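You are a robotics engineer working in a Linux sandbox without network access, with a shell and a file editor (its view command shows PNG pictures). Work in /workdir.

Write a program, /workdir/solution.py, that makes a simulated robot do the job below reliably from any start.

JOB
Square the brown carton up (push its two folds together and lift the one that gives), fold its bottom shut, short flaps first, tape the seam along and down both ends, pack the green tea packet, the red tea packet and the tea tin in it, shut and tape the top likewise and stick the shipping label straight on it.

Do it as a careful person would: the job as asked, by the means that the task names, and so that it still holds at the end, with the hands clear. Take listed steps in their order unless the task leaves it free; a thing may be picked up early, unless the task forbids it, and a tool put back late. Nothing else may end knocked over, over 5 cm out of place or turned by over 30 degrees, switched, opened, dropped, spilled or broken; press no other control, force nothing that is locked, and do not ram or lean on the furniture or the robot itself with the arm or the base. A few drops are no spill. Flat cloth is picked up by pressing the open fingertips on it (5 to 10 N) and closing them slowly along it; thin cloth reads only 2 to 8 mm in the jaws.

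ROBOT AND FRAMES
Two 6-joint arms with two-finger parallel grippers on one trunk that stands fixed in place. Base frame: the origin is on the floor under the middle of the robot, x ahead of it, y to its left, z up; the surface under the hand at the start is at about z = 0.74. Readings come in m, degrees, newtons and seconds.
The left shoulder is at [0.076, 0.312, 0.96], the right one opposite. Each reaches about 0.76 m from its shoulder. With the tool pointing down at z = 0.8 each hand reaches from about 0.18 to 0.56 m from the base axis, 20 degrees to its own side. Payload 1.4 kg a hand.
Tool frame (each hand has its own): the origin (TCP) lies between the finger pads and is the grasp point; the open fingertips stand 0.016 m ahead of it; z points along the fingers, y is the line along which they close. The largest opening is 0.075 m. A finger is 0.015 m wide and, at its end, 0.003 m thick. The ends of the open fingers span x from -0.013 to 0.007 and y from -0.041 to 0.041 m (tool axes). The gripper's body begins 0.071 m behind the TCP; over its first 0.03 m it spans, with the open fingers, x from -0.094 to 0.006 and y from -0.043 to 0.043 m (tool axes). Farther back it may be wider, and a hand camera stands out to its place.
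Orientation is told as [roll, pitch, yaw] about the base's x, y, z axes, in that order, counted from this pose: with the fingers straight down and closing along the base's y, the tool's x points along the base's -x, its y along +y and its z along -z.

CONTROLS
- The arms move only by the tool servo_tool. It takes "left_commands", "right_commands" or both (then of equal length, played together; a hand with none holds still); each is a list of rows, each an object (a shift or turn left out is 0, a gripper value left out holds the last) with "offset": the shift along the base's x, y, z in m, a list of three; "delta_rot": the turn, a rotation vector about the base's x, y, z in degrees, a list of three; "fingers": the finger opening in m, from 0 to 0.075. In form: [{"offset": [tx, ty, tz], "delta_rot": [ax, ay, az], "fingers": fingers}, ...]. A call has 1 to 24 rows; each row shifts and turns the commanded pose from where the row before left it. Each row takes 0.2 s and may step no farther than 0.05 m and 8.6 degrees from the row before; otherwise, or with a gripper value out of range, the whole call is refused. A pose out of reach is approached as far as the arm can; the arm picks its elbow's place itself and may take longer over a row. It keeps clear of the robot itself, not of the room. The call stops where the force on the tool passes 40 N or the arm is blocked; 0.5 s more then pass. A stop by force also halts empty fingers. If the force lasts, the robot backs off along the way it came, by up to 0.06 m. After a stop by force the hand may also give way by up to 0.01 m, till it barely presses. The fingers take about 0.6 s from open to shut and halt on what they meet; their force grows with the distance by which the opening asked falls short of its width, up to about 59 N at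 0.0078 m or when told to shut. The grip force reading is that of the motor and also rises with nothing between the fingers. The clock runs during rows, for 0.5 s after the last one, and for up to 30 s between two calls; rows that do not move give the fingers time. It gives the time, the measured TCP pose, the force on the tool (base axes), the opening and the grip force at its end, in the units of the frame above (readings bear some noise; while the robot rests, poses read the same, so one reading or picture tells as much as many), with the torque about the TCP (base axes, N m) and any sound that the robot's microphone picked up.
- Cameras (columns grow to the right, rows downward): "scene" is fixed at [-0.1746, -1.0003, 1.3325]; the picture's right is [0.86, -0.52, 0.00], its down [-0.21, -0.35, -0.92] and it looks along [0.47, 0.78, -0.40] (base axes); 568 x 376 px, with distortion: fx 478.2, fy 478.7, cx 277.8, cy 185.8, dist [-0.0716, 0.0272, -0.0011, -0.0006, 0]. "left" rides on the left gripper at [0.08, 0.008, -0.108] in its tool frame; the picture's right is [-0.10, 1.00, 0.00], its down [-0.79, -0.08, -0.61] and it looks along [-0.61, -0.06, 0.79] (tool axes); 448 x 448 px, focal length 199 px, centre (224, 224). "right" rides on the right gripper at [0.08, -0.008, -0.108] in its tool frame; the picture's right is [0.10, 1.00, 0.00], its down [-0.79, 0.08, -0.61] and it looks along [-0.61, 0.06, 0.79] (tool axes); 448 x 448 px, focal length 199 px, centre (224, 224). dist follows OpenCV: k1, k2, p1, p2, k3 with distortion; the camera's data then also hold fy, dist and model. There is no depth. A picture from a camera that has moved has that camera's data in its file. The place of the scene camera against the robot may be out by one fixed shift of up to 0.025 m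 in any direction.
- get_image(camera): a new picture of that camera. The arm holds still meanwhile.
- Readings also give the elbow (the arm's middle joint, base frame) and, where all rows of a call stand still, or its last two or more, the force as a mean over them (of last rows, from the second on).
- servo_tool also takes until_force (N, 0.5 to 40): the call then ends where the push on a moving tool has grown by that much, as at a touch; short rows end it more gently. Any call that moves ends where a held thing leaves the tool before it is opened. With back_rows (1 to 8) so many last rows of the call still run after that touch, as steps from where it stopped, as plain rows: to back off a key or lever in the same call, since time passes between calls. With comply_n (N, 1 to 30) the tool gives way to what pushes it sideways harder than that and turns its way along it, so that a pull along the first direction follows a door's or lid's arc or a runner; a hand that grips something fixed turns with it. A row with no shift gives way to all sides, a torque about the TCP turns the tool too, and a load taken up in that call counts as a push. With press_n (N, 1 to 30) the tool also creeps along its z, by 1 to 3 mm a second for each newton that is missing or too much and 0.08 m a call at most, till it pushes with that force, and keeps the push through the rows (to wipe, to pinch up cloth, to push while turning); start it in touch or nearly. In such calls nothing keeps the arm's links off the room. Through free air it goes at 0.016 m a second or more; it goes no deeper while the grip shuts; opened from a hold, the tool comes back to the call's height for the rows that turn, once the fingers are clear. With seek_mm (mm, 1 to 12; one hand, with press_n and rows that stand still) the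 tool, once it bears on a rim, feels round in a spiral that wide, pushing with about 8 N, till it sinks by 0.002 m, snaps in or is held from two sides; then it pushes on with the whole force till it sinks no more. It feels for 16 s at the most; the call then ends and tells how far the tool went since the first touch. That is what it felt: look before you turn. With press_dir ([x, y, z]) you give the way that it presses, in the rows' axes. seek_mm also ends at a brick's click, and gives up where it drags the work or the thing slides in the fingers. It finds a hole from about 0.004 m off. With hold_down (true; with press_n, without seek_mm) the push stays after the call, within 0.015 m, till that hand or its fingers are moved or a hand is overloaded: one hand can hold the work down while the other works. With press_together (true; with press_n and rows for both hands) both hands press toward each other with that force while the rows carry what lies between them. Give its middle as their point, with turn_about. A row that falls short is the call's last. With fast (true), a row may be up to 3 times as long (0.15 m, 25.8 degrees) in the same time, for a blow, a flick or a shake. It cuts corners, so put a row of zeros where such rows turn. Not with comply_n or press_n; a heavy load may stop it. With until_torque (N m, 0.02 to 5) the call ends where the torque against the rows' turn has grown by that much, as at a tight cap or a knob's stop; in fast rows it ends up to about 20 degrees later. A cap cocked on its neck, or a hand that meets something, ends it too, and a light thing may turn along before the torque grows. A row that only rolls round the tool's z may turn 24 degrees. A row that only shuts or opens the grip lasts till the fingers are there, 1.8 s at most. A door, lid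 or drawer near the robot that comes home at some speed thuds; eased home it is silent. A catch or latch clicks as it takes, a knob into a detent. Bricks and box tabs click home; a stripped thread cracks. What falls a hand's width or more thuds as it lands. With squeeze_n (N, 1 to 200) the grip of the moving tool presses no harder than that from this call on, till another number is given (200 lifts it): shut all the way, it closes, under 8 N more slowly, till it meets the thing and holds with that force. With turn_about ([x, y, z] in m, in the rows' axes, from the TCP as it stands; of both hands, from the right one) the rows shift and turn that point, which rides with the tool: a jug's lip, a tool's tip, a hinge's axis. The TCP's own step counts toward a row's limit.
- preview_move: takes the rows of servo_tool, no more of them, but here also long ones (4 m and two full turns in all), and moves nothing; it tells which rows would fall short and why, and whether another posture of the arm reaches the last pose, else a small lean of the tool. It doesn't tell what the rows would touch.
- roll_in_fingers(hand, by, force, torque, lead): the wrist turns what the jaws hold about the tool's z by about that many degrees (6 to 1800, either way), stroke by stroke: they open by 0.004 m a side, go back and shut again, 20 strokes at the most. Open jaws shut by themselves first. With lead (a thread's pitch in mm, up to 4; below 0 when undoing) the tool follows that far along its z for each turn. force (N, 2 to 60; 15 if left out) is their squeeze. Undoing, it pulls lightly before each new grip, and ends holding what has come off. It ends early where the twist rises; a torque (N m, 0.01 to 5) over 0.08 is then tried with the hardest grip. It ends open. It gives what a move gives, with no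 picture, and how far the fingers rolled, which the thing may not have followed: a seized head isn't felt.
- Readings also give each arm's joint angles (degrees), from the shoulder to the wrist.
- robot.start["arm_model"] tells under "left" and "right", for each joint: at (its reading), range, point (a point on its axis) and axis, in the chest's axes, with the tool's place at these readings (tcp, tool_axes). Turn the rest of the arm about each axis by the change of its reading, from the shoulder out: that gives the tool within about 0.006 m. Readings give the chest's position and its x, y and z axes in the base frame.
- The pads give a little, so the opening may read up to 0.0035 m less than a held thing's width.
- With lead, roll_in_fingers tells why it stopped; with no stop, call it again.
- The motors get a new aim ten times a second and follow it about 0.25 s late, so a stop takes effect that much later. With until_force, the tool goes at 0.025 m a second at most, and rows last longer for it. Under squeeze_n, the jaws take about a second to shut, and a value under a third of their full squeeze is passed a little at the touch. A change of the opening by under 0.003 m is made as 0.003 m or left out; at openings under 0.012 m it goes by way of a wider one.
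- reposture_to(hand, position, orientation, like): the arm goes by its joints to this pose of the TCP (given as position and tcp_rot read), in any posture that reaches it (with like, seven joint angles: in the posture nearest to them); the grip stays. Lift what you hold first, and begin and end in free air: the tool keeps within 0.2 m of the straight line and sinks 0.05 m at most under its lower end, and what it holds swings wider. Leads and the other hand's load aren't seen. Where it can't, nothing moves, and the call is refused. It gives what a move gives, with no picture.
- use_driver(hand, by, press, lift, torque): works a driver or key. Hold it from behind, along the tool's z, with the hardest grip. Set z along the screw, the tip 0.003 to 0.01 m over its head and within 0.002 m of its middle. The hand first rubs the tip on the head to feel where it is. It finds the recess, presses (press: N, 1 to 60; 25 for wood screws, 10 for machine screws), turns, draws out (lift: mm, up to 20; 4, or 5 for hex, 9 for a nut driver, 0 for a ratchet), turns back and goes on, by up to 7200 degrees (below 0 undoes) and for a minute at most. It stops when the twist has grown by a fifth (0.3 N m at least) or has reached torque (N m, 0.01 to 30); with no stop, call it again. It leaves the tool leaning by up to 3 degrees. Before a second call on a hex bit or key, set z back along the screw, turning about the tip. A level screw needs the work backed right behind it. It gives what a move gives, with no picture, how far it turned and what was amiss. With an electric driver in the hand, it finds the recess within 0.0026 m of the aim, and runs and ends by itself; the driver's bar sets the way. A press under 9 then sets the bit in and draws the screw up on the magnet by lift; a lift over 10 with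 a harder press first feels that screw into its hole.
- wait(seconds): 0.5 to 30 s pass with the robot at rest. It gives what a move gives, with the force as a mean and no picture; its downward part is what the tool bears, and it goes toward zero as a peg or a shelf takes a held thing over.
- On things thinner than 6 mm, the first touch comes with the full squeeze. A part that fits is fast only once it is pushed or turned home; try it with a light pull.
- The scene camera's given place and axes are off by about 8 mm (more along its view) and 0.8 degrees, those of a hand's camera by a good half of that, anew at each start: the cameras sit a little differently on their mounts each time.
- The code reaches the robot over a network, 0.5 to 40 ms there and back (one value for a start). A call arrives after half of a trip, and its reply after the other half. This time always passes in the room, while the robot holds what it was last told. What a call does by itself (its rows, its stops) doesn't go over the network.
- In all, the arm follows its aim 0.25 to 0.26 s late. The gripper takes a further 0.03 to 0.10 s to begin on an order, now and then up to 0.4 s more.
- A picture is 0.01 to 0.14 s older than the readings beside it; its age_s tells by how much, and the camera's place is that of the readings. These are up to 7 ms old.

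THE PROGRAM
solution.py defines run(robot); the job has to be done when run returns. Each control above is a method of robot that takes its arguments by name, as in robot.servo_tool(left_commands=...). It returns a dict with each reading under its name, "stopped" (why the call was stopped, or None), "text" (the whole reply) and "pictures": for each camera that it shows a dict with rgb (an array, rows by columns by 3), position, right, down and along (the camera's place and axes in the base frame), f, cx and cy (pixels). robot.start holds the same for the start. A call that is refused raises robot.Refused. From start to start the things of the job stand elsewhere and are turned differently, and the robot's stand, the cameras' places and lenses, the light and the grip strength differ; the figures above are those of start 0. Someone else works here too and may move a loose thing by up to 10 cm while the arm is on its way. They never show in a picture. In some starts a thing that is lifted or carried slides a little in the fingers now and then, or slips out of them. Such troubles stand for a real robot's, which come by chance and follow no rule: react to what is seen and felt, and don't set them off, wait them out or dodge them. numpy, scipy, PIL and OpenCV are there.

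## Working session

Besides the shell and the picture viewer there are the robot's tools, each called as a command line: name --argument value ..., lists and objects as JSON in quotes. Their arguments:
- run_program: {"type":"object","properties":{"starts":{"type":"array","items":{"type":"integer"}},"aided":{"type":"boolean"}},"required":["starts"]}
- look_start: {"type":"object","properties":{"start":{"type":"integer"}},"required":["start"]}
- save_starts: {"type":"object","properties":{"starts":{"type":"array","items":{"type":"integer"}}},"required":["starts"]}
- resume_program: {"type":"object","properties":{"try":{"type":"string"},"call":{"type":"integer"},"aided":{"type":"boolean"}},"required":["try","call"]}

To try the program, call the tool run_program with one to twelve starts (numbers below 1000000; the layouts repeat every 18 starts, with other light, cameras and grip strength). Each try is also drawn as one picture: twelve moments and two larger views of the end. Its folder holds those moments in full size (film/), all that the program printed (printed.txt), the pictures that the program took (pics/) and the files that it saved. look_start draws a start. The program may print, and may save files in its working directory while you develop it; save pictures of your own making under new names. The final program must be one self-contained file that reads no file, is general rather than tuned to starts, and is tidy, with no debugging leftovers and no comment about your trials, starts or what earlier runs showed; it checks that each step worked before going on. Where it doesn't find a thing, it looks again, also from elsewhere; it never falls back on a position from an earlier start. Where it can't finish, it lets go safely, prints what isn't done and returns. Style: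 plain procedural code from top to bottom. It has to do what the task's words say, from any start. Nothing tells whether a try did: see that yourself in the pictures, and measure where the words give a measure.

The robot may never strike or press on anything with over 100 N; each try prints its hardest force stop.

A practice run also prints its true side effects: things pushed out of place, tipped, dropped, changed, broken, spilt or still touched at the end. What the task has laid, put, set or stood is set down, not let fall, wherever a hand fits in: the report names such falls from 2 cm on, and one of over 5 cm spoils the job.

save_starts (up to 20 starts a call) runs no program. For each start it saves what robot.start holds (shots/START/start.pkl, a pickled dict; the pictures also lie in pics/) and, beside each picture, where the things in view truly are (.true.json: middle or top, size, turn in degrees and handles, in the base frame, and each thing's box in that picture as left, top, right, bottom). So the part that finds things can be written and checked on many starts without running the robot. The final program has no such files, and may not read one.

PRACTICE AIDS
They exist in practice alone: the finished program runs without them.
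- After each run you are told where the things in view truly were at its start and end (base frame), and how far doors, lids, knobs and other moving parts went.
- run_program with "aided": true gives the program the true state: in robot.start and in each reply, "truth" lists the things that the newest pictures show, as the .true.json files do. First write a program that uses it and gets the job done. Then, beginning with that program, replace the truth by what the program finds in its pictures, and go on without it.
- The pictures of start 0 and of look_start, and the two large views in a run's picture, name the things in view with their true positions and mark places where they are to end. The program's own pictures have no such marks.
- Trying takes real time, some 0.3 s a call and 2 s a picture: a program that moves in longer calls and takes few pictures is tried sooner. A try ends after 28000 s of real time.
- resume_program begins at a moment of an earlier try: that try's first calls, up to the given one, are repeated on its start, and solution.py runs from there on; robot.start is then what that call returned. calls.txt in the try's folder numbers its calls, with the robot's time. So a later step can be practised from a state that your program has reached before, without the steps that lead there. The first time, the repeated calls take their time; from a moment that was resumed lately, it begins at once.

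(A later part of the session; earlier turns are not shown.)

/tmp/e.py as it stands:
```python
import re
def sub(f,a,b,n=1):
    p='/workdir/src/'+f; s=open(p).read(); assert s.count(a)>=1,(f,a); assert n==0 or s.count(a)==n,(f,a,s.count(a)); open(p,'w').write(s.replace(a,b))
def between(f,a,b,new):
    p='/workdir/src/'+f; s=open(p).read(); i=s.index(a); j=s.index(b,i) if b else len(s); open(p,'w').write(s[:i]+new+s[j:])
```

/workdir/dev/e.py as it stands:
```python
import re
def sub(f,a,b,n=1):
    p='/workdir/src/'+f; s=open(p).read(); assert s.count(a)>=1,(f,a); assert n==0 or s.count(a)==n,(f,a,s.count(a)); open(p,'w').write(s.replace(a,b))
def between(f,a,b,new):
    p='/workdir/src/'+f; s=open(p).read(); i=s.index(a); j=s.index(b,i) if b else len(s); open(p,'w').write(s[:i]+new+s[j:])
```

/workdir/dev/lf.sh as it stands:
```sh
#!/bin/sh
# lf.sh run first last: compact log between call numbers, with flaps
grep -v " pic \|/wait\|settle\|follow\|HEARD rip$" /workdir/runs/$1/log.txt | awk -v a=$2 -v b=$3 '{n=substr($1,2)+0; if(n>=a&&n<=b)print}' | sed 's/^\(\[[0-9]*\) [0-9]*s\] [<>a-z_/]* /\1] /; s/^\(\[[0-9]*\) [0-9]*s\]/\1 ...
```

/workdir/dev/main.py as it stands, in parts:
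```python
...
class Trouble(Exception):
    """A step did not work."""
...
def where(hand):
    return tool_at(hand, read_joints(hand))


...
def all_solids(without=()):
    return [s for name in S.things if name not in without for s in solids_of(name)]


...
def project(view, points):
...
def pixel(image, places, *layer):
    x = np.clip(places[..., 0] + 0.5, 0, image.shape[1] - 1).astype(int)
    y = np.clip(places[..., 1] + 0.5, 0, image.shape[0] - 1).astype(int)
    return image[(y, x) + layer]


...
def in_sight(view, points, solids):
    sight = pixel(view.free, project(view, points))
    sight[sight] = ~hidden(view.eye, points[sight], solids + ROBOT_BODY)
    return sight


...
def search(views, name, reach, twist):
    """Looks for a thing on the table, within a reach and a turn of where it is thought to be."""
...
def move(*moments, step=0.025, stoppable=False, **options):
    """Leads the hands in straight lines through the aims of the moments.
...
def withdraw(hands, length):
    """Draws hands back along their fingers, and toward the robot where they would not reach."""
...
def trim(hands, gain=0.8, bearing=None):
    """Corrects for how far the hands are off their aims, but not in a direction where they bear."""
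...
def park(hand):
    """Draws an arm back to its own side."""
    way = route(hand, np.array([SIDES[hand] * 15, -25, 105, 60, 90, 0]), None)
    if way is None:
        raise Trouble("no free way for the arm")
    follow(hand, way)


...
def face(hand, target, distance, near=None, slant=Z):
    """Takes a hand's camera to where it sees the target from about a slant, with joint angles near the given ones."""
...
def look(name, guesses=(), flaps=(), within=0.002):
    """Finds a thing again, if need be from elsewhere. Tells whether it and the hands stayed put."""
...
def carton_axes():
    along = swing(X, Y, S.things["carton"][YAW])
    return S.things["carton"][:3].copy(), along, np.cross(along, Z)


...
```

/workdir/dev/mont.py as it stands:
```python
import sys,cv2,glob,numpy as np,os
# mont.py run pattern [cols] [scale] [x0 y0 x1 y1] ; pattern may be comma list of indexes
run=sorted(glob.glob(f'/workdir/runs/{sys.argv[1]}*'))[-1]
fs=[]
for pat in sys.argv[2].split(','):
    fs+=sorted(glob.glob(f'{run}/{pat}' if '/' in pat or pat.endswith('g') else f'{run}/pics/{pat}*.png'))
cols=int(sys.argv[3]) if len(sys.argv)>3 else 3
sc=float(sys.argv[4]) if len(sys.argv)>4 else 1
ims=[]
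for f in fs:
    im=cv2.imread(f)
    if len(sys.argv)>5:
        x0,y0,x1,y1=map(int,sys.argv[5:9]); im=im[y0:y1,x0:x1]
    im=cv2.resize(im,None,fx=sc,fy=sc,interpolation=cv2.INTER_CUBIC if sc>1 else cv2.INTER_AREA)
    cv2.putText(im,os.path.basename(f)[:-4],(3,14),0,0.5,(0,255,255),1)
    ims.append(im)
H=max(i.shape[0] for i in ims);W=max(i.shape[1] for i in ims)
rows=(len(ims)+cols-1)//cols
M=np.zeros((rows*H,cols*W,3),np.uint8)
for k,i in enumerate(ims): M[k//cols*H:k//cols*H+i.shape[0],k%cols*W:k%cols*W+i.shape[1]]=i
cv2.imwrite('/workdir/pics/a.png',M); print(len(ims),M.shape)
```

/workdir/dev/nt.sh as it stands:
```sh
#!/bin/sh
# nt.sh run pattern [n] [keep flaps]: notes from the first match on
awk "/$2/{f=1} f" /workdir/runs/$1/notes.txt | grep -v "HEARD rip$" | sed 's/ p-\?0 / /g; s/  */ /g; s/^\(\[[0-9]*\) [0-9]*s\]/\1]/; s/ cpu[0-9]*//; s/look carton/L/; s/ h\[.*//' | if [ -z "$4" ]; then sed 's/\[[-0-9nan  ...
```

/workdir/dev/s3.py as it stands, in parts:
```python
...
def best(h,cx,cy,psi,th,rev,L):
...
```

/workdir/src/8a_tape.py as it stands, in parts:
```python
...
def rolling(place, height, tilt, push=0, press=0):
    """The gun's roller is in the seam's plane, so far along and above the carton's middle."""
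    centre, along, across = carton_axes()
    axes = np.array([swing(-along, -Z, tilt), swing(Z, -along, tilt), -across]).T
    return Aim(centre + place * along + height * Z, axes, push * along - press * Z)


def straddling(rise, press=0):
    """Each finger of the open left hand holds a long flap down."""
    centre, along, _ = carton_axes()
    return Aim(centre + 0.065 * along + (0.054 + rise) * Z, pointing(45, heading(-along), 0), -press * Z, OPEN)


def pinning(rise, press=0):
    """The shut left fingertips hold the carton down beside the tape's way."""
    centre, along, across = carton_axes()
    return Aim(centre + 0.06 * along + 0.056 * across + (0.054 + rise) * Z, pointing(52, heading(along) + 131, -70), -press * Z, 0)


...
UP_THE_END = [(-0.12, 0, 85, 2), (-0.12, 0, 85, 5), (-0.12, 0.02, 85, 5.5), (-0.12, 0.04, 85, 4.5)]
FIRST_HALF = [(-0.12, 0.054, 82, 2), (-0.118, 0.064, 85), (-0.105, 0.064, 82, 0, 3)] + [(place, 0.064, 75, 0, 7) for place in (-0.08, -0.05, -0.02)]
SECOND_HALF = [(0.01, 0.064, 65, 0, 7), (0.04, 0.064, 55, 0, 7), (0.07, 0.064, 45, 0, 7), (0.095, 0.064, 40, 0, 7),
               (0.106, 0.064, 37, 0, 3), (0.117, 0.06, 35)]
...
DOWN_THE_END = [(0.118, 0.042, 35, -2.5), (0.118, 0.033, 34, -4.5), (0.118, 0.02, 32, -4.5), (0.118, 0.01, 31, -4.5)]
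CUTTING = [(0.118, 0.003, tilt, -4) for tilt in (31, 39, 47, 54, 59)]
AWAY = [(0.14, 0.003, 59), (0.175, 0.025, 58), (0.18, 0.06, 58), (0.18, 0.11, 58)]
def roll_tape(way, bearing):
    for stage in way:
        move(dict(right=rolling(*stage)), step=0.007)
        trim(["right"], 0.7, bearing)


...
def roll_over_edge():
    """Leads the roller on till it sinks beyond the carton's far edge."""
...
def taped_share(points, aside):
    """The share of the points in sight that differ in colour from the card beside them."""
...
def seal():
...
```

```bash
cd /workdir; sed -n 1,175p src/4_motion.py
```

```text
# ---------------------------------------------------------------- moving

def send(paths, openings, options):
    """Makes one call out of the first rows of joint angles. Gives how many of them it got through."""
    paths = {hand: np.vstack([S.sent[hand], path[:24]]) for hand, path in paths.items()}
    parts, commands = 1, {}
    for hand, path in paths.items():
        _, tcp, axes = arm(hand, path, NOMINAL)
        length = np.maximum(np.linalg.norm(np.diff(tcp, axis=0), axis=1) / 0.045, np.linalg.norm(turn_between(axes[:-1], axes[1:]), axis=1) / 8)
        parts = np.maximum(parts, np.ceil(length).astype(int))
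    times = np.concatenate([k + np.linspace(0, 1, count + 1)[1:] for k, count in enumerate(parts)])[:24]
    for hand, path in paths.items():
        rows = np.array([np.interp(np.r_[0, times], np.arange(len(path)), column) for column in path.T]).T
        _, tcp, axes = arm(hand, rows, NOMINAL)
        commands[hand + "_commands"] = [{"offset": shift.tolist(), "delta_rot": twist.tolist()}
                                        for shift, twist in zip(np.diff(tcp, axis=0), turn_between(axes[:-1], axes[1:]))]
        for row, time in zip(commands[hand + "_commands"], times):
            opening = openings[hand][int(np.ceil(time)) - 1]
            if opening is not None:
                row["fingers"] = S.opening[hand] = float(opening)
        S.sent[hand] = rows[-1]
    S.reply = S.robot.servo_tool(**commands, **options)
    S.heard += str(S.reply.get("heard") or "")
    if S.reply["stopped"]:
        S.sent.update({hand: read_joints(hand) for hand in paths})
        row = re.search(r"row (\d+)", S.reply["stopped"])
        times = np.r_[0, times][:int(row[1]) if row else 1]
    return int(times[-1])


def play(paths, openings, **options):
    """Sends the arms along rows of joint angles. Gives why they were stopped, or None."""
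    rows = {hand: [] for hand in paths}
    for hand, path in paths.items():
        for joints in path:
            S.trend[hand] = np.clip(S.trend[hand] + (joints - S.joints[hand]) / 0.8, -1, 1)
            S.joints[hand] = joints
            rows[hand].append(joints + FRICTION_LAG * S.trend[hand])
    done, stopped = 0, None
    while done < len(path) and not stopped:
        done += send({hand: rows[hand][done:] for hand in paths}, {hand: openings[hand][done:] for hand in paths}, options)
        stopped = S.reply["stopped"]
        check_grips()
        if stopped and "held thing" in stopped:
            stopped = None  # the fingers only came off the carton
    if stopped:
        for hand in paths:
            resume_from_reading(hand)
    return stopped


def check_grips():
    """Notes where the carried things are now. One that has slipped out lies below that place."""
    for hand, name in list(S.carried.items()):
        S.things[name] = state_of(*where(hand))
        if S.reply[hand + "_finger_gap"] < GRIPPED[name] - 0.01:
            S.things[name][2:5] = GUN_HEIGHT if name == "tape gun" else BOARD_TOP, 0, 0
            forget_load(hand)
            raise Trouble(f"the {name} slipped out of the fingers")


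def forget_load(hand):
    S.carried.pop(hand, None)
    S.load[hand] = np.zeros((0, 4))


def resume_from_reading(hand):
    S.sent[hand] = S.joints[hand] = read_joints(hand)
    S.bias[hand], S.trend[hand], S.aim[hand] = np.zeros(6), np.zeros(6), Aim(*where(hand))


def loaded(hand, joints, forces):
    """The joint angles to ask for so that the working point bears with these forces."""
    points = tool_at(hand, joints[:, None] + 0.01 * np.eye(7, 6))[0]
    torques = np.einsum("njk,nk->nj", (points[:, :6] - points[:, 6:]) / np.radians(0.01), forces)
    return joints + np.degrees(torques / STIFFNESS)


def move(*moments, step=0.025, stoppable=False, **options):
    """Leads the hands in straight lines through the aims of the moments.

    A moment is a dict with an aim for each moving hand and, where that changes, the carton's state."""
    legs = {hand: [S.aim[hand]] + [moment[hand] for moment in moments] for hand in SIDES if hand in moments[0]}
    counts = 1
    for leg in legs.values():
        counts = np.maximum(counts, [int(max(np.linalg.norm(b.point - a.point) / step, np.linalg.norm(b.force - a.force) / 3,
                                             np.linalg.norm(turn_between(a.axes, b.axes)) / min(7, 400 * step)) + 0.99)
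                                     for a, b in zip(leg, leg[1:])])
    rows, openings = {}, {}
    for hand, leg in legs.items():
        points, axes, forces, openings[hand] = [], [], [], []
        for a, b, count in zip(leg, leg[1:], counts):
            share = np.linspace(0, 1, count + 1)[1:, None]
            points.append(a.point + share * (b.point - a.point))
            axes.append(turn(share * turn_between(a.axes, b.axes)) @ a.axes)
            forces.append(a.force + share * (b.force - a.force))
            openings[hand] += [b.opening] * count
        joints, spare = joints_for(hand, np.vstack(points), np.vstack(axes))
        if spare.min() < -2:
            raise Trouble(f"the {hand} hand cannot reach")
        rows[hand] = np.clip(loaded(hand, joints, np.vstack(forces)) + S.bias[hand], LOWEST - 5 * np.eye(6)[2], HIGHEST)
    S.aim.update({hand: leg[-1]._replace(opening=None) for hand, leg in legs.items()})
    S.push.update({hand: leg[-1].force for hand, leg in legs.items()})
    stopped = play(rows, openings, **options)
    if "carton" in moments[-1]:
        S.things["carton"] = moments[-1]["carton"].copy()
    if stopped and not stoppable:
        raise Trouble(f"the arm was stopped: {stopped}")
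    return stopped


def use(hand, point=FINGERTIP, frame=EYE):
    """Makes another point and other axes of the tool the ones that aims refer to."""
    old_point, old_frame = S.tool[hand]
    axes = S.aim[hand].axes @ old_frame.T
    S.aim[hand] = S.aim[hand]._replace(point=S.aim[hand].point + axes @ (point - old_point), axes=axes @ frame)
    S.tool[hand] = point, frame


def shifted(hand, shift, force=0 * Z, opening=None):
    return Aim(S.aim[hand].point + shift, S.aim[hand].axes, force, opening)


def withdraw(hands, length):
    """Draws hands back along their fingers, and toward the robot where they would not reach."""
    moment = {}
    for hand in hands:
        point, axes = S.aim[hand][:2]
        ends = point - length * axes @ S.tool[hand][1][2] + np.linspace(0, 0.6, 7)[:, None] * length * unit((FEET[hand] - point) * [1, 1, 0])
        moment[hand] = Aim(ends[np.argmax(np.minimum(joints_for(hand, ends, np.array([axes] * 7))[1], 3))], axes)
    move(moment)


def trim(hands, gain=0.8, bearing=None):
    """Corrects for how far the hands are off their aims, but not in a direction where they bear."""
    for hand in hands:
        point, axes = S.aim[hand][:2]
        if bearing is not None:
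            point = point + bearing * ((where(hand)[0] - point) @ bearing)
        S.bias[hand] = np.clip(S.bias[hand] + gain * (joints_for(hand, point, axes)[0] - read_joints(hand)), -6, 6)


def lag(hand):
    return np.linalg.norm(where(hand)[0] - S.aim[hand].point)


def settle(*hands):
    """Brings hands that are in free air onto their aims."""
    for _ in range(3):
        if max(map(lag, hands)) < 0.0015:
            break
        trim(hands)
        move({hand: S.aim[hand] for hand in hands})


def creep(hand, aim, stride=0.02, near_enough=0):
    """Leads a hand straight to its aim in short strides, and gives up where something is in the way."""
    start, way = S.aim[hand], aim.point - S.aim[hand].point
    count = int(np.linalg.norm(way) / stride) + 1
    for share in np.arange(1, count + 1) / count:
        axes = turn(share * turn_between(start.axes, aim.axes)) @ start.axes
        move({hand: Aim(start.point + share * way, axes, aim.force * (share == 1))}, step=0.01)
        point = where(hand)[0]
        if lag(hand) > 0.006 and (aim.point - point) @ unit(way) < near_enough:
            return
        if (S.aim[hand].point - point) @ unit(way) > 0.012 or lag(hand) > 0.025:
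            raise Trouble(f"something is in the {hand} hand's way")
        trim([hand], 0.7, unit(way))


def grip(hand, opening, **options):
    """Opens or shuts the fingers and gives the gap that they reach."""
    play({hand: [S.joints[hand]] * 4}, {hand: [opening] * 4}, **options)
    return S.reply[hand + "_finger_gap"]
```

```bash
cd /workdir; cat > dev/tt.py <<'E'
import sys,re,glob,numpy as np
for f in sorted(sum([glob.glob(f'/workdir/runs/{a}*/log.txt') for a in sys.argv[1:]],[])):
    L=open(f).read().split('\n'); seqs=[]; cur=None; heard=''
    for l in L:
        if 'HEARD' in l: heard=('S' if 'snap' in l else '')+('r' if 'rip' in l else ''); continue
        m=re.search(r'(roll_tape|roll_over_edge|feel\w*)/move r e=\[([^\]]*)\]/(\d+) F=\[([^\]]*)\] g\d+ \(([^)]*)\) r(-?\d+) p(-?\d+) y([-\d.]+)',l)
        if m:
            if cur is None: cur=[l.split()[0]]; seqs.append(cur); c0=np.array(m[5].split(),float)
            e=np.array(m[2].split(),float); y=np.radians(float(m[8])); al=np.array([np.cos(y),np.sin(y),0]); c=np.array(m[5].split(),float)
            cur.append('%s%d%s%s'%('*' if m[1]!='roll_tape' else '',round(e@al),heard,'(p%d)'%abs(int(m[7])) if abs(int(m[7]))>0 else ''))
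        elif cur is not None and 'taped' in l: cur.append('|'+l.split()[-1])
        if cur is not None and ('PRINT' in l or '=== step' in l): cur=None
        heard=''
    for s in seqs: print(f.split('/')[-2][-2:],*s)
E
python dev/tt.py 072
```

```text
54 [382 -3 1r 3r(p1) 2r(p1) 3 -9 -8 8r 2r -2r 12r 3r 2r 1r 12 -2 *-2 -5 -8r -8 -9 -9 -8r -8S |1.00 |1.00 |1.00
54 [812 -2 1r 3 1r 4 -9 -8r 7r 0r -1r 14r 3r 2r 2r 8 1 *-1 -3r -5 -5r -4r -5 -4 -4 -3S
54 [910 -14 -10r -9r -11r -2 -10 -13 12r -1r -1r 11r 2r 0r 14r 8 -12 *-4 -12 -14r -13 -13 -13 -12r -12 -11S
54 [1010 -13 -9r -8r -10r -2 -9 -3r 7r -2r 1r 14r 1r 1r 7r 14 -12 *-6 -12 -14r -14 -13 -14r -13 -13 -11S
55 [335 0 4r 5r(p1) 6(p1) 5(p1) -9(p1) -8r 4r 1r -1r 16r 4r 0r 0r 8 4 *-3 -2 -7r -6 -6r -6 -6 -6S |1.00 |1.00 |1.00
55 [730 3 6r 6 6r 9 -6 -6 4r -1r 3r 13r 3r 3r 2r 5 4 *2 3 2r 1 2 2r 3r 2 4S |0.98 |1.00 |1.00
56 [499 -2 2r 3r(p1) 3r(p1) 3 -7 -6 7r 0r 1r 12r 1r 1r -2r 12 2 *-2 -5 -7r -7 -6r -6 -7 -6S |1.00 |1.00 |1.00
56 [925 3 7r 8r 7 6 -6 -5 -10r 6r 3r 13r 2r 1r 2r 2 6 *2 3 3r 3 2r 3 2 2 4S |1.00 |1.00 |1.00
57 [331 1 5r 5r 4r 7 -5 -7 -6r 5r 1r 13r 3r -1r -3r 13 -2 *-8 *-3 -7 -9 -8 -8 -7 -9 -9 -9S |1.00 |1.00 |0.10
57 [432 -7r -1(p2) 1r(p2) 1r(p2) -1(p2) -9(p2) -6 9r -2r 3r 11r 2r 1r 1r 15 -1 *-3 -9 -12 -14r -14 -14 -14r -13 -14S |1.00 |1.00 |1.00
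57 [858 3 5r 6r 5 4 -6 -7 -5r 3r 2r 11r 8r 6r 4r 0 1 *-1 -2r -3 -3r -3 -4 -4 -6r -8S |1.00 |0.97 |1.00
58 [377 2(p2) 10(p4) 14r(p4) 15(p4) 2(p3) -10 6 5Sr -2r -3r 13r 5r 2r 1r 13 -8 *-2 -12 -13 -13 -13 -13 -13 -13S |0.96 |0.32 |0.10
58 [476 5(p2) 14(p4) 16r(p4) 17(p4) 4(p4) -5 3r 4r -2r 1r 10r 7r 2r -2r 15 -13 *-3 -12 -15 -15r -15 -14 -14 -14 -16S |0.96 |0.53 |1.00
58 [920 -1 3r 3 3r 6 -4 -6 9r -3r 3r 10r 5r 3r -1r 6 1 *-3 -3 -6r -5r -5 -5r -6 -6 -5S |0.94 |0.77 |1.00
59 [333 -1 2r 3 2r 8 -5 -6 6r -2r 2r 14r 1r -1r 0r 14 0 *-4 -5 -7r -7 -6r -6 -6 -9S |0.96 |0.16 |1.00
59 [428 -8 -3r(p1) -1r(p2) -1r(p2) -2(p2) -11(p2) -11 10r 1r 1r 13r 1r -4r -3r 20 -4 *-5 -11 -13r -12 -13 -12 -12 -12 -12S |0.96 |0.05 |1.00
59 [524 -9 -3r(p1) -1r(p2) 0r(p2) -2(p2) -11(p2) -8 8r -1r 1r 13r 3r -1r -4r 18 -6 *-6 -11 -14r -14 -13 -12r -13 -12 -13S |0.93 |0.24 |1.00
60 [349 1 5r 8r(p1) 8(p1) 6 -5 -8 6r 1r -2r 12r 3r 3r 1r 12 -3 *-4 -6 -11r -10 -11 -11 -11 -10S |1.00 |0.67 |1.00
60 [746 0 5r 5r 3r 8 -3 -7 2r 2r 0r 13r 4r 0r 4r 8 0 *-1 -5 -8r -9 -8 -9r -8 -8 -7S |1.00 |1.00 |1.00
61 [332 -1 2r 5r(p1) 5(p1) 5(p1) -9(p1) -5 5r -1r 2r 12r 6r -1r -2r 11 5 *-1 -1 -6r -5 -6 -5r -6 -8S |1.00 |1.00 |1.00
61 [888 2 5r 6Sr 4 4 -6 -8 -4r 2r 3r 12r 7r -1r -3r 1r 9 *3 3 1 2r 2r 2 2 1 1S |1.00 |1.00 |1.00
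62 [334 -1 4r(p1) 6r(p1) 6r(p1) 7 -8 4 7r -1r -1r 14r 6r 3r 0r 13 -3 *-3 -7 -11r -13 -12 -13r -12 -11S |1.00 |0.18 |1.00
62 [432 -10 -4r(p1) 1(p3) 0r(p2) -2(p2) -10(p2) -15(p2) 12r -2r 3r 10r 4r -3r -4r 12 -1 *-4 -9r -10 -10r -10 -10 -9r -9S |1.00 |0.35 |1.00
62 [530 -9 -5r(p1) 0(p2) 0r(p2) -2(p2) -11 -14 8r -1r 0r 13r 2r 0r -2r 14 -5 *-4 -12 -13 -12r -13 -12 -12 -12S |1.00 |0.10 |1.00
63 [422 -3 2r 4(p1) 2r(p1) 6(p1) -7 -6 8r 0r 1r 13r 3r 1r -2r 15 -1 *-2 -6r -10 -13r -12 -12 -13 -12S |1.00 |1.00 |1.00
63 [916 -3 2r 3 2r 7 -4 -7 5r 2r 0r 15r 3r 0r 2r 12 -1 *0 -3 -5r -4 -4r -4 -4 -6S |0.98 |0.76 |1.00
67 [353 -2 1r 4r(p1) 3(p1) 4(p1) -9 -3r 6r 0r 1r 12r 6r -3r -2r 12 2 *-2 -4r -6 -5r -5r -6 -6 -5S |0.98 |0.71 |1.00
67 [795 -2 1r 3 1r 5 -8 -5r 10r 1r 3r 15r 10r 2r 2r 15 3 *-1 -3 -5r -5 -4r -4 -5 -6S |0.92 |0.53 |1.00
```

```bash
cd /workdir; python - <<'E'
import sys; sys.path.insert(0,'/workdir/dev')
from e import *
f='src/8a_tape.py'
between(f,'def roll_tape(way, bearing):','def roll_over_edge():','''def roll_tape(way, bearing):
    """Leads the roller through these stages. Gives what was heard meanwhile."""
    S.heard = ""
    for stage in way:
        move(dict(right=rolling(*stage)), step=0.007)
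        trim(["right"], 0.7, bearing)
    return S.heard


def feel_end_wall(leeway):
    """Notes the carton where the roller feels its end. Tells whether that is where it was expected."""
    along = carton_axes()[1]
    off = (where("right")[0] - S.aim["right"].point) @ along
    S.things["carton"][:3] += along * (off - np.clip(off, -leeway, leeway))
    return abs(off) < leeway + 0.003


''')
between(f,'''    S.heard = ""
    roll_tape(UP_THE_END, along)''','''    move(dict(left=straddling(0.02)), dict(left=shifted''','''    near_end = roll_tape(UP_THE_END, along)
    feel_end_wall(0.008)
    seam = roll_tape(FIRST_HALF[:1], along) + roll_tape(FIRST_HALF[1:], Z)
    if "rip" not in near_end + seam:
        raise Trouble("the tape did not take")

''')
between(f,'''    roll_tape(SECOND_HALF, Z)''','''def taped_share''','''    seam += roll_tape(SECOND_HALF, Z)
    roll_over_edge()
    far_end = roll_tape(DOWN_THE_END[:1], along)
    for _ in range(4):
        far_end += roll_tape(DOWN_THE_END[1:2], along)
        if feel_end_wall(0.004):
            break
    far_end += roll_tape(DOWN_THE_END[2:], along)
    for stage in CUTTING:
        if "snap" not in far_end:
            far_end += roll_tape([stage], along)
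    move(*[dict(right=rolling(*stage)) for stage in AWAY], step=0.008)
    if "snap" not in far_end + S.heard:
        raise Trouble("the tape was not cut")
    move(dict(left=pinning(0.03)), step=0.012)
    withdraw(["left"], 0.06)
    park("left")
    if "rip" not in near_end or "snap" in near_end + seam:
        raise Trouble("the tape does not run in one piece from the near end")


''')
between(f,'def taped_share','def seal():','''def taped_share(points, aside):
    """The share of the points that differ in colour from the card beside them, in the picture that shows it best."""
    shares = []
    for view in S.views:
        depth = cv2.cvtColor(cv2.blur(view.rgb.astype(np.float32), (3, 3)), cv2.COLOR_RGB2HSV)[..., 1]
        for shift in (aside, -aside):
            sight = in_sight(view, points, all_solids()) & in_sight(view, points + shift, all_solids())
            contrast = np.abs(pixel(depth, project(view, points)) - pixel(depth, project(view, points + shift)))
            if sight.sum() > 4:
                shares.append(np.mean(contrast[sight] > 0.08))
    return max(shares, default=1)


def check_seam():
    """Looks whether the tape lies on both long flaps and down the far end."""
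    centre, along, across = carton_axes()
    face("right", centre + 0.04 * Z, 0.3)
    face("left", centre + 0.07 * along + 0.04 * Z, 0.3, slant=along + Z)
    look("carton")
    centre, along, across = carton_axes()
    steps = np.linspace(-1, 1, 9)[:, None]
    stretches = [centre + 0.09 * steps * along + side * 0.007 * across + 0.055 * Z for side in (-1, 1)]
    stretches.append(centre + 0.11 * along + (0.03 + 0.01 * steps) * Z)
    if min(taped_share(points, 0.05 * across) for points in stretches) < 0.5:
        raise Trouble("a stretch of the seam or its end is bare")


''')
E
cat src/8b_pack.py src/9_run.py
```

```text
# ---------------------------------------------------------------- packing

PACKING_YAW = 100


def in_carton(name):
    centre, along, across = carton_axes()
    offset = S.things[name][:3] - centre
    return abs(offset @ along) < LENGTH / 2 and abs(offset @ across) < WIDTH / 2


def margin(name, state, others):
    """How far a thing in this state would be from the others."""
    points = outline(solids_of(name, state))[0]
    return clearance(np.c_[points, np.zeros(len(points))], [s for other in others if other != name for s in solids_of(other)]).min()


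def packing_tool(name):
    """The slanted grip with which the hand and its camera fit between the carton's ends."""
    return gripping(np.array([0 if name == "tea tin" else 0.02, 0, 0.02]), pointing(35, 0, 0))


def best_turn(hand, name, state, tool):
    """The cost of taking a thing in this state, and by which of its turns that look alike."""
    return min((adapt([{hand: over(state + yaw * np.eye(6)[YAW], rise, 0.07)} for rise in (0, 0.1)], {hand: []}, {hand: tool}, [name])[0], yaw)
               for yaw in range(0, 360, 20 if name == "tea tin" else 180))


def set_within_reach(name):
    """The left hand sets a thing down beside the carton, where the right one can take it."""
    tools = [gripping(np.array([0, 0, 0.011 + tilt / 5500]), pointing(tilt, 0, 0)) for tilt in (28, 40, 48)]
    tool = S.tool["left"] if S.carried else min(tools, key=lambda tool: max(best_turn("left", name, S.things[name], tool)[0], 4))
    spots = [np.r_[x, S.left_end - y, TABLE, 0, 0, yaw] for x in np.arange(S.near + 0.035, S.far - 0.08, 0.02)
             for y in (0.01, 0.03, 0.045, 0.06, 0.08) for yaw in ((0,) if name == "tea tin" else (-25, -10))]
    spots = [spot for spot in spots if margin(name, spot, S.things) > 0.007]
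    if not spots:
        raise Trouble(f"there is no room for the {name}")
    spot = min(spots, key=lambda spot: best_turn("left", name, spot, tool)[0] + best_turn("right", name, spot, packing_tool(name))[0]
               - 50 * min(margin(name, spot, S.things), 0.03))
    spot[YAW] += best_turn("left", name, spot, tool)[1]
    if not S.carried:
        take("left", name, tool, [12 * Y], 15, best_turn("left", name, S.things[name], tool)[1], [spot])
        move(dict(left=shifted("left", 0.07 * Z)), step=0.012)
    set_down("left", spot)
    park("left")


def slot(name, end, side):
    """The state of a thing in one end of the carton and so far to one side. It leans off that side."""
    centre, along, across = carton_axes()
    lean = np.interp(abs(side), [0.018, 0.037], [0, 16])
    place = centre + end * (0.073 if name == "tea tin" else 0.051) * along + side * across - (SHORT_HINGE - CARD / 2) * Z
    return np.r_[place, -end * np.sign(side) * lean, 0, heading(end * along)]


def pack(name):
    def plan(end, side):
        state = slot(name, end, side)
        above, inside, down = (over(state, rise) for rise in (0.205, 0.11, 0.004 + 0.00045 * abs(state[ROLL])))
        return [dict(right=aim) for aim in (above._replace(axes=turn(-10 * Y) @ above.axes), inside, down)]

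    def cost(end, side):
        crowding = max(0.02 - margin(name, slot(name, end, side) * [1, 1, 1, 0, 1, 1], ITEMS), 0)
        return adapt(plan(end, side), {"right": []})[0] + (crowding / 0.003) ** 2

    if "right" not in S.carried:
        if not S.carried:
            bring(S.packing_spot, PACKING_YAW)
            look(name, within=0.008)
            if in_carton(name):
                return
        if S.carried or best_turn("right", name, S.things[name], packing_tool(name))[0] > 12:
            set_within_reach(name)
        take("right", name, packing_tool(name), [], 20, best_turn("right", name, S.things[name], packing_tool(name))[1])
        move(dict(right=shifted("right", 0.08 * Z)), step=0.012)
    sides = (-0.036, -0.03, 0, 0.03, 0.036) if name == "tea tin" else (-0.036, 0.036)
    slots = sorted(((end, side) for end in (-1, 1) for side in sides), key=lambda choice: cost(*choice))
    end, side = slots[S.attempt // 2]
    above, inside, down = approach(lambda: plan(end, side), {"right": []})
    move(above)
    settle("right")
    creep("right", inside["right"])
    creep("right", down["right"], 0.015, 0.014)
    let_go("right", GRIPPED[name] + 0.009, slot(name, end, side))
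    S.bias["right"] *= 0.5
    move(inside, above, step=0.015)
    look(name)
    if not in_carton(name):
        raise Trouble(f"the {name} is not in the carton")


# ---------------------------------------------------------------- labelling

DABS = ((0.043, 0.024), (0.043, -0.024), (0, -0.024), (0, 0.024), (-0.043, 0.024), (-0.043, -0.024))


def peeling(back, rise, opening=None):
    """The label is so far back from and above its place on the feeder."""
    state = S.things["feeder"]
    return {S.holder: Aim(state[:3] + axes_of(state) @ [-back, 0, 0.073 + rise], axes_of(state), 0 * Z, opening)}


def label_place():
    centre, along, across = carton_axes()
    return np.r_[centre + 0.03 * across + (LONG_HINGE + CARD) * Z, 0, 0, heading(-SIDES[S.holder] * along)]


def laying(ahead, rise):
    """The label's held end is so far ahead of and above its place on the carton."""
    aim = over(label_place(), rise)
    return {S.holder: aim._replace(point=aim.point + ahead * aim.axes[:, 0])}


def dabbing(x, y, rise, press=0):
    """The other hand's shut fingertips are over this point of the label."""
    state, (tilt, twist) = label_place(), (30, 73) if S.holder == "left" else (45, 175)
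    axes = pointing(tilt, S.things["carton"][YAW] - twist, 0)
    return {OTHER[S.holder]: Aim(state[:3] + axes_of(state) @ [x, y, rise], axes, -press * Z, 0)}


def fetch_label():
    """Takes the label by its free end: from the front, or from the side where the feeder faces away."""
    def plan():
        return [peeling(0.06, 0.03, 0.03), peeling(0.04, 0, 0.03), peeling(0, 0, 0.03), peeling(0.08, 0.04, 0), peeling(0.11, 0.12)]

    look("feeder", within=0.008)
    facing = abs(wrap(S.things["feeder"][YAW])) < 90
    S.holder, tip, toward = ("left", np.array([-0.043, 0, 0]), 0) if facing else ("right", np.array([-0.045, 0.018, 0]), -100)
    moments, leeway = plan() + [laying(0.018, 0.11), laying(0, 0.015)], {S.holder: [4 * X] if facing else [8 * Z]}
    _, tools = min((adapt(moments, leeway, {S.holder: gripping(tip, pointing(66, toward, roll))}) for roll in (90, -90)), key=lambda pair: pair[0])
    _, before, at, *away = approach(plan, {S.holder: []}, "feeder", tools)
    move(before)
    settle(S.holder)
    creep(S.holder, at[S.holder])
    S.things["label"] = state_of(*at[S.holder][:2])
    hold(S.holder, "label", 200, 0.7)
    move(away[0], step=0.004)
    move(away[1], step=0.01)


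def label_on_feeder():
    label = solids_of("feeder")[1]
    view = glance("left", label.centre, 0.25)
    points = label.centre + 0.5 * rim(label.half, False)[:, :3] @ label.axes.T
    return pixel(colour_map(view, "white"), project(view, points)).mean() > 0.4


def stick_label():
    """Lays the label's free end down, presses it while the holding hand lets go, and dabs the rest on."""
    if not S.carried and (not S.attempt or label_on_feeder()):
        S.things.pop("label", None)
        fetch_label()
    if S.carried:
        approach(lambda: [laying(0.018, 0.11) | dabbing(0.1, 0, 0.1), laying(0, 0.015) | dabbing(0.02, 0, 0)],
                 {S.holder: [], OTHER[S.holder]: ANY_WAY})
        move(laying(0.018, 0.085), step=0.01)
        settle(S.holder)
        move(*[laying(*stage) for stage in ((0.018, 0.065), (0.015, 0.05), (0.008, 0.035), (0.003, 0.022), (0, 0.014))], step=0.005)
        move(dabbing(0.025, 0, 0.025))
        settle(OTHER[S.holder])
        move(dabbing(0.02, 0, 0, 8), step=0.006)
        let_go(S.holder, 0.012, label_place())
        move(laying(-0.048, 0.024), step=0.004)
        move(laying(-0.1, 0.08), step=0.01)
        park(S.holder)
        move(dabbing(0.02, 0, 0.015), step=0.008)
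        turn_hands([dabbing(x, y, 0.012) for x, y in DABS], {OTHER[S.holder]: ANY_WAY})
        for x, y in DABS:
            move(dabbing(x, y, 0.012))
            move(dabbing(x, y, 0, 6), dabbing(x, y, 0, 6), dabbing(x, y, 0.012), step=0.006)
        withdraw([OTHER[S.holder]], 0.1)
    if "label" not in S.things:
        raise Trouble("the label was not found")
    look("label")
    miss = S.things["label"] - label_place()
    if np.linalg.norm(miss[:3]) > 0.025 or abs(wrap(miss[YAW], 180)) > 6:
        raise Trouble("the label is not straight on the carton")


# ---------------------------------------------------------------- the job

STEPS = [("find the things", survey),
         ("push the carton's folds together", open_a_little),
         ("square the carton up", square_up),
         ("turn its bottom up", lambda: turn_over(180, S.spot, 90)),
         ("fold the short bottom flaps", fold_short_flaps),
         ("fold the long bottom flaps", fold_long_flaps),
         ("tape the bottom", seal),
         ("turn the carton upright", lambda: turn_over(360, S.packing_spot, PACKING_YAW)),
         *[(f"pack the {name}", lambda name=name: pack(name)) for name in ITEMS],
         ("fold the short top flaps", fold_short_flaps),
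         ("fold the long top flaps", fold_long_flaps),
         ("tape the top", seal),
         ("lay the tape gun as it was", lay_gun_as_it_was),
         ("stick the label on", stick_label),
         ("draw the hands back", lambda: [park(hand) for hand in SIDES])]


def do(name, step):
    """Tries a step up to three times. Tells whether it worked."""
    for S.attempt in range(3):
        try:
            step()
            return True
        except (Trouble, S.robot.Refused) as trouble:
            print(f"Could not {name}: {trouble}.")
            back_off()
    return False


def run(robot):
    begin(robot)
    for k, (name, step) in enumerate(STEPS):
        if not do(name, step):
            for hand, thing in list(S.carried.items()):
                do(f"put the {thing} back", lambda: hand in S.carried and set_down(hand, S.taken_from[thing]))
            do(*STEPS[-1])
            print("Not done:", "; ".join(name for name, _ in STEPS[k:]))
            returnTraceback (most recent call last):
  File "<stdin>", line 4, in <module>
  File "/workdir/dev/e.py", line 5, in between
    p='/workdir/src/'+f; s=open(p).read(); i=s.index(a); j=s.index(b,i) if b else len(s); open(p,'w').write(s[:i]+new+s[j:])
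                           ~~~~^^^
FileNotFoundError: [Errno 2] No such file or directory: '/workdir/src/src/8a_tape.py'
```

```bash
cd /workdir; sh dev/nt.sh 072_start55 "step 10" 14 | cut -c1-220; n=$(grep -m1 "step 10" runs/072_start55/notes.txt | sed 's/\[\([0-9]*\) .*/\1/'); m=$(grep -m1 "step 11" runs/072_start55/notes.txt | sed 's/\[\([0-9]*\) .*/\1/'); sh dev/lf.sh 072_start55 $((m-14)) $m n 200
```

```text
[540] === step 10 pack the tea tin
[543] L 0.8 sr 0.49 (415 -289 792) r0 y98.5 w87.8  TRUE (416 -283 792) r-0 y99.4 w87.9 
[546] look tea tin 3.9 sr 0.46 (348 64 747) r0 y8.1 TRUE (346 65 768) y-90.0 t0
[551] look tea tin 1.4 sr 0.57 (349 61 747) r0 y8.1 TRUE (346 65 768) y-90.0 t0
[561] adapt 9.2
[566] L 0.9 sr 0.49 (413 -291 792) r0 y98.5 w87.4  TRUE (416 -283 792) r-0 y99.4 w87.9 
[579] LAG [-0. 1. 0.2 2.4 0.1 -0. ] q [ 4. 36. 101. 57. 121. -98.] T [-0.01, -0.29, 0.03] F [-1.7, 1.5, 7.1]
[583] let go at (367 -224 747) r15 y98.5
[587] look tea tin 1.0 sr 0.60 (384 -222 746) r0 y98.5 TRUE (385 -217 768) y0.0 t0
[588] === step 11 fold the short top flaps
[594] L 0.5 slr 0.50 (414 -290 792) r0 y98.5 w87.8  TRUE (416 -284 792) r0 y99.4 w87.9 
[615] L 0.5 slr 0.53 (415 -290 792) r0 y98.4 w87.8  TRUE (416 -284 792) r0 y99.3 w87.9 
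[616] === step 12 fold the long top flaps
[622] L 0.5 slr 0.49 (414 -290 792) r0 y98.6 w88.0  TRUE (416 -284 792) r-0 y99.3 w87.9 
[574] r [-1 0 0]/0 [0 0 0] g49 (416 -283 792) r-0 y99.4 w87.9  (374 -217 865) y0.0 t15
[575] r [0 0 0]/0 [0 0 1] g49 (416 -283 792) r-0 y99.4 w87.9  (375 -217 851) y0.0 t14
[576] r [1 0 1]/0 [0 0 1] g49 (416 -283 792) r-0 y99.4 w87.9  (377 -217 837) y0.0 t14
[577] r [-1 -1 0]/0 [0 1 1] g49 (416 -283 792) r-0 y99.4 w87.9  (374 -217 823) y0.0 t14
[578] r [1 1 0]/0 [1 -1 1] g49 (416 -283 792) r-0 y99.4 w87.9  (376 -217 808) y0.0 t14
[579] r [16 1 3]/4 [-2 2 7] g49 (417 -283 793) r0 y99.5 w87.9  (391 -215 799) y0.0 t10
[579] ## LAG [-0. 1. 0.2 2.4 0.1 -0. ] q [4. 36. 101. 57. 121. -98.] T [-0.01, -0.29, 0.03] F [-1.7, 1.5, 7.1]
[582] r [11 1 10]/2 [-7 -1 19] g49 (417 -283 792) r0 y99.4 w87.9  (391 -215 798) y0.0 t10
[583] r [16 2 8]/3 [-2 0 19] g58 (416 -283 792) r0 y99.4 w87.9 
[583] ## let go at (367 -224 747) r15 y98.5
[584] r [-6 0 -2]/1 [0 0 -2] g59 (416 -283 792) r-0 y99.4 w87.9 
[587] ## look tea tin 1.0 sr 0.60 (384 -222 746) r0 y98.5 TRUE (385 -217 768) y0.0 t0
[588] (416 -283 792) r0 y99.4 w87.9 
[588] ## === step 11 fold the short top flaps
```

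```bash
cd /workdir; python - <<'E'
import sys; sys.path.insert(0,'/workdir/dev')
from e import *
f='8a_tape.py'
between(f,'def roll_tape(way, bearing):','def roll_over_edge():','''def roll_tape(way, bearing):
    """Leads the roller through these stages. Gives what was heard meanwhile."""
    S.heard = ""
    for stage in way:
        move(dict(right=rolling(*stage)), step=0.007)
        trim(["right"], 0.7, bearing)
    return S.heard


def feel_end_wall(leeway):
    """Notes the carton where the roller feels its end. Tells whether that is about where it was expected."""
    along = carton_axes()[1]
    off = (where("right")[0] - S.aim["right"].point) @ along
    S.things["carton"][:3] += along * (off - np.clip(off, -leeway, leeway))
    return abs(off) < leeway + 0.003


''')
between(f,'''    S.heard = ""
    roll_tape(UP_THE_END, along)''','''    move(dict(left=straddling(0.02)), dict(left=shifted''','''    near_end = roll_tape(UP_THE_END, along)
    feel_end_wall(0.008)
    seam = roll_tape(FIRST_HALF[:1], along) + roll_tape(FIRST_HALF[1:], Z)
    if "rip" not in near_end + seam:
        raise Trouble("the tape did not take")

''')
between(f,'''    roll_tape(SECOND_HALF, Z)''','''def taped_share''','''    seam += roll_tape(SECOND_HALF, Z)
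    roll_over_edge()
    far_end = roll_tape(DOWN_THE_END[:1], along)
    for _ in range(4):
        far_end += roll_tape(DOWN_THE_END[1:2], along)
        if feel_end_wall(0.004):
            break
    far_end += roll_tape(DOWN_THE_END[2:], along)
    for stage in CUTTING:
        if "snap" not in far_end:
            far_end += roll_tape([stage], along)
    move(*[dict(right=rolling(*stage)) for stage in AWAY], step=0.008)
    if "snap" not in far_end + S.heard:
        raise Trouble("the tape was not cut")
    move(dict(left=pinning(0.03)), step=0.012)
    withdraw(["left"], 0.06)
    park("left")
    if "rip" not in near_end or "snap" in near_end + seam:
        raise Trouble("the tape does not run in one piece from the near end")


''')
between(f,'def taped_share','def seal():','''def taped_share(points, aside):
    """The share of the points that differ in colour from the card beside them, in the picture that shows it best."""
    shares = []
    for view in S.views:
        depth = cv2.cvtColor(cv2.blur(view.rgb.astype(np.float32), (3, 3)), cv2.COLOR_RGB2HSV)[..., 1]
        for shift in (aside, -aside):
            sight = in_sight(view, points, all_solids()) & in_sight(view, points + shift, all_solids())
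            contrast = np.abs(pixel(depth, project(view, points)) - pixel(depth, project(view, points + shift)))
            if sight.sum() > 4:
                shares.append(np.mean(contrast[sight] > 0.08))
    return max(shares, default=1)


def check_seam():
    """Looks whether the tape lies on both long flaps and down the far end."""
    centre, along, across = carton_axes()
    face("right", centre + 0.04 * Z, 0.3)
    face("left", centre + 0.07 * along + 0.04 * Z, 0.3, slant=along + Z)
    look("carton")
    centre, along, across = carton_axes()
    steps = np.linspace(-1, 1, 9)[:, None]
    stretches = [centre + 0.09 * steps * along + side * 0.007 * across + 0.055 * Z for side in (-1, 1)]
    stretches.append(centre + 0.11 * along + (0.03 + 0.01 * steps) * Z)
    if min(taped_share(points, 0.05 * across) for points in stretches) < 0.5:
        raise Trouble("a stretch of the seam or its end is bare")


''')
E
grep -n "pic" runs/072_start55/log.txt | sed -n '/\[58[0-9]\]/p'; python - <<'E'
import glob,os
fs=sorted(glob.glob('/workdir/runs/072_start55/pics/*.png'))
print([os.path.basename(f) for f in fs if 590<int(os.path.basename(f).split('_')[0])<640])
E
sh dev/nt.sh 072_start55 "step 8" 22 | cut -c1-170
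```

```text
660:[580] pic scene
661:[581] pic right
667:[586] pic scene
668:[587] pic right
['596_scene.png', '597_right.png', '611_scene.png', '612_right.png', '617_scene.png', '618_right.png', '623_scene.png', '624_left.png', '625_right.png']
[446] === step 8 pack the green tea packet
[450] L 0.5 slr 0.49 (414 -286 792) r0 y98.2 w87.2  TRUE (416 -280 792) r-0 y99.3 w87.9 
[453] look green tea packet 4.4 sr 0.72 (350 143 747) r0 y-1.8 TRUE (346 146 768) y-90.0 t0
[460] look green tea packet 0.7 slr 0.50 (346 144 746) r0 y-1.7 TRUE (346 146 768) y-90.0 t0
[475] L 0.9 sr 0.45 (414 -286 792) r0 y97.8 w87.6  TRUE (416 -280 792) r-0 y99.3 w87.9 
[491] let go at (386 -342 747) r345 y-82.2
[495] look green tea packet 1.8 sr 0.40 (400 -361 747) r0 y-81.1 TRUE (401 -343 767) y-170.0 t0
[496] === step 9 pack the red tea packet
[499] L 0.7 sr 0.51 (415 -290 792) r0 y98.5 w87.0  TRUE (417 -284 792) r-0 y99.5 w87.9 
[501] look red tea packet 4.6 s 0.59 (347 -20 747) r0 y-3.7 TRUE (345 -15 768) y-90.0 t0
[505] look red tea packet 0.6 sr 0.61 (349 -19 747) r0 y-0.3 TRUE (345 -15 768) y-90.0 t0
[520] L 1.0 sr 0.51 (415 -291 792) r0 y98.5 w87.7  TRUE (417 -284 792) r0 y99.5 w87.9 
[535] let go at (443 -235 747) r345 y98.5
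[539] look red tea packet 1.8 sr 0.69 (438 -219 748) r0 y99.8 TRUE (441 -230 767) y11.0 t0
[540] === step 10 pack the tea tin
[543] L 0.8 sr 0.49 (415 -289 792) r0 y98.5 w87.8  TRUE (416 -283 792) r-0 y99.4 w87.9 
[546] look tea tin 3.9 sr 0.46 (348 64 747) r0 y8.1 TRUE (346 65 768) y-90.0 t0
[551] look tea tin 1.4 sr 0.57 (349 61 747) r0 y8.1 TRUE (346 65 768) y-90.0 t0
[561] adapt 9.2
[566] L 0.9 sr 0.49 (413 -291 792) r0 y98.5 w87.4  TRUE (416 -283 792) r-0 y99.4 w87.9 
[579] LAG [-0. 1. 0.2 2.4 0.1 -0. ] q [ 4. 36. 101. 57. 121. -98.] T [-0.01, -0.29, 0.03] F [-1.7, 1.5, 7.1]
[583] let go at (367 -224 747) r15 y98.5
```

```bash
cd /workdir; python dev/mont.py 072_start55 '597,611,612,618' 2 1.3
```

```text
4 (1164, 1476, 3)
```

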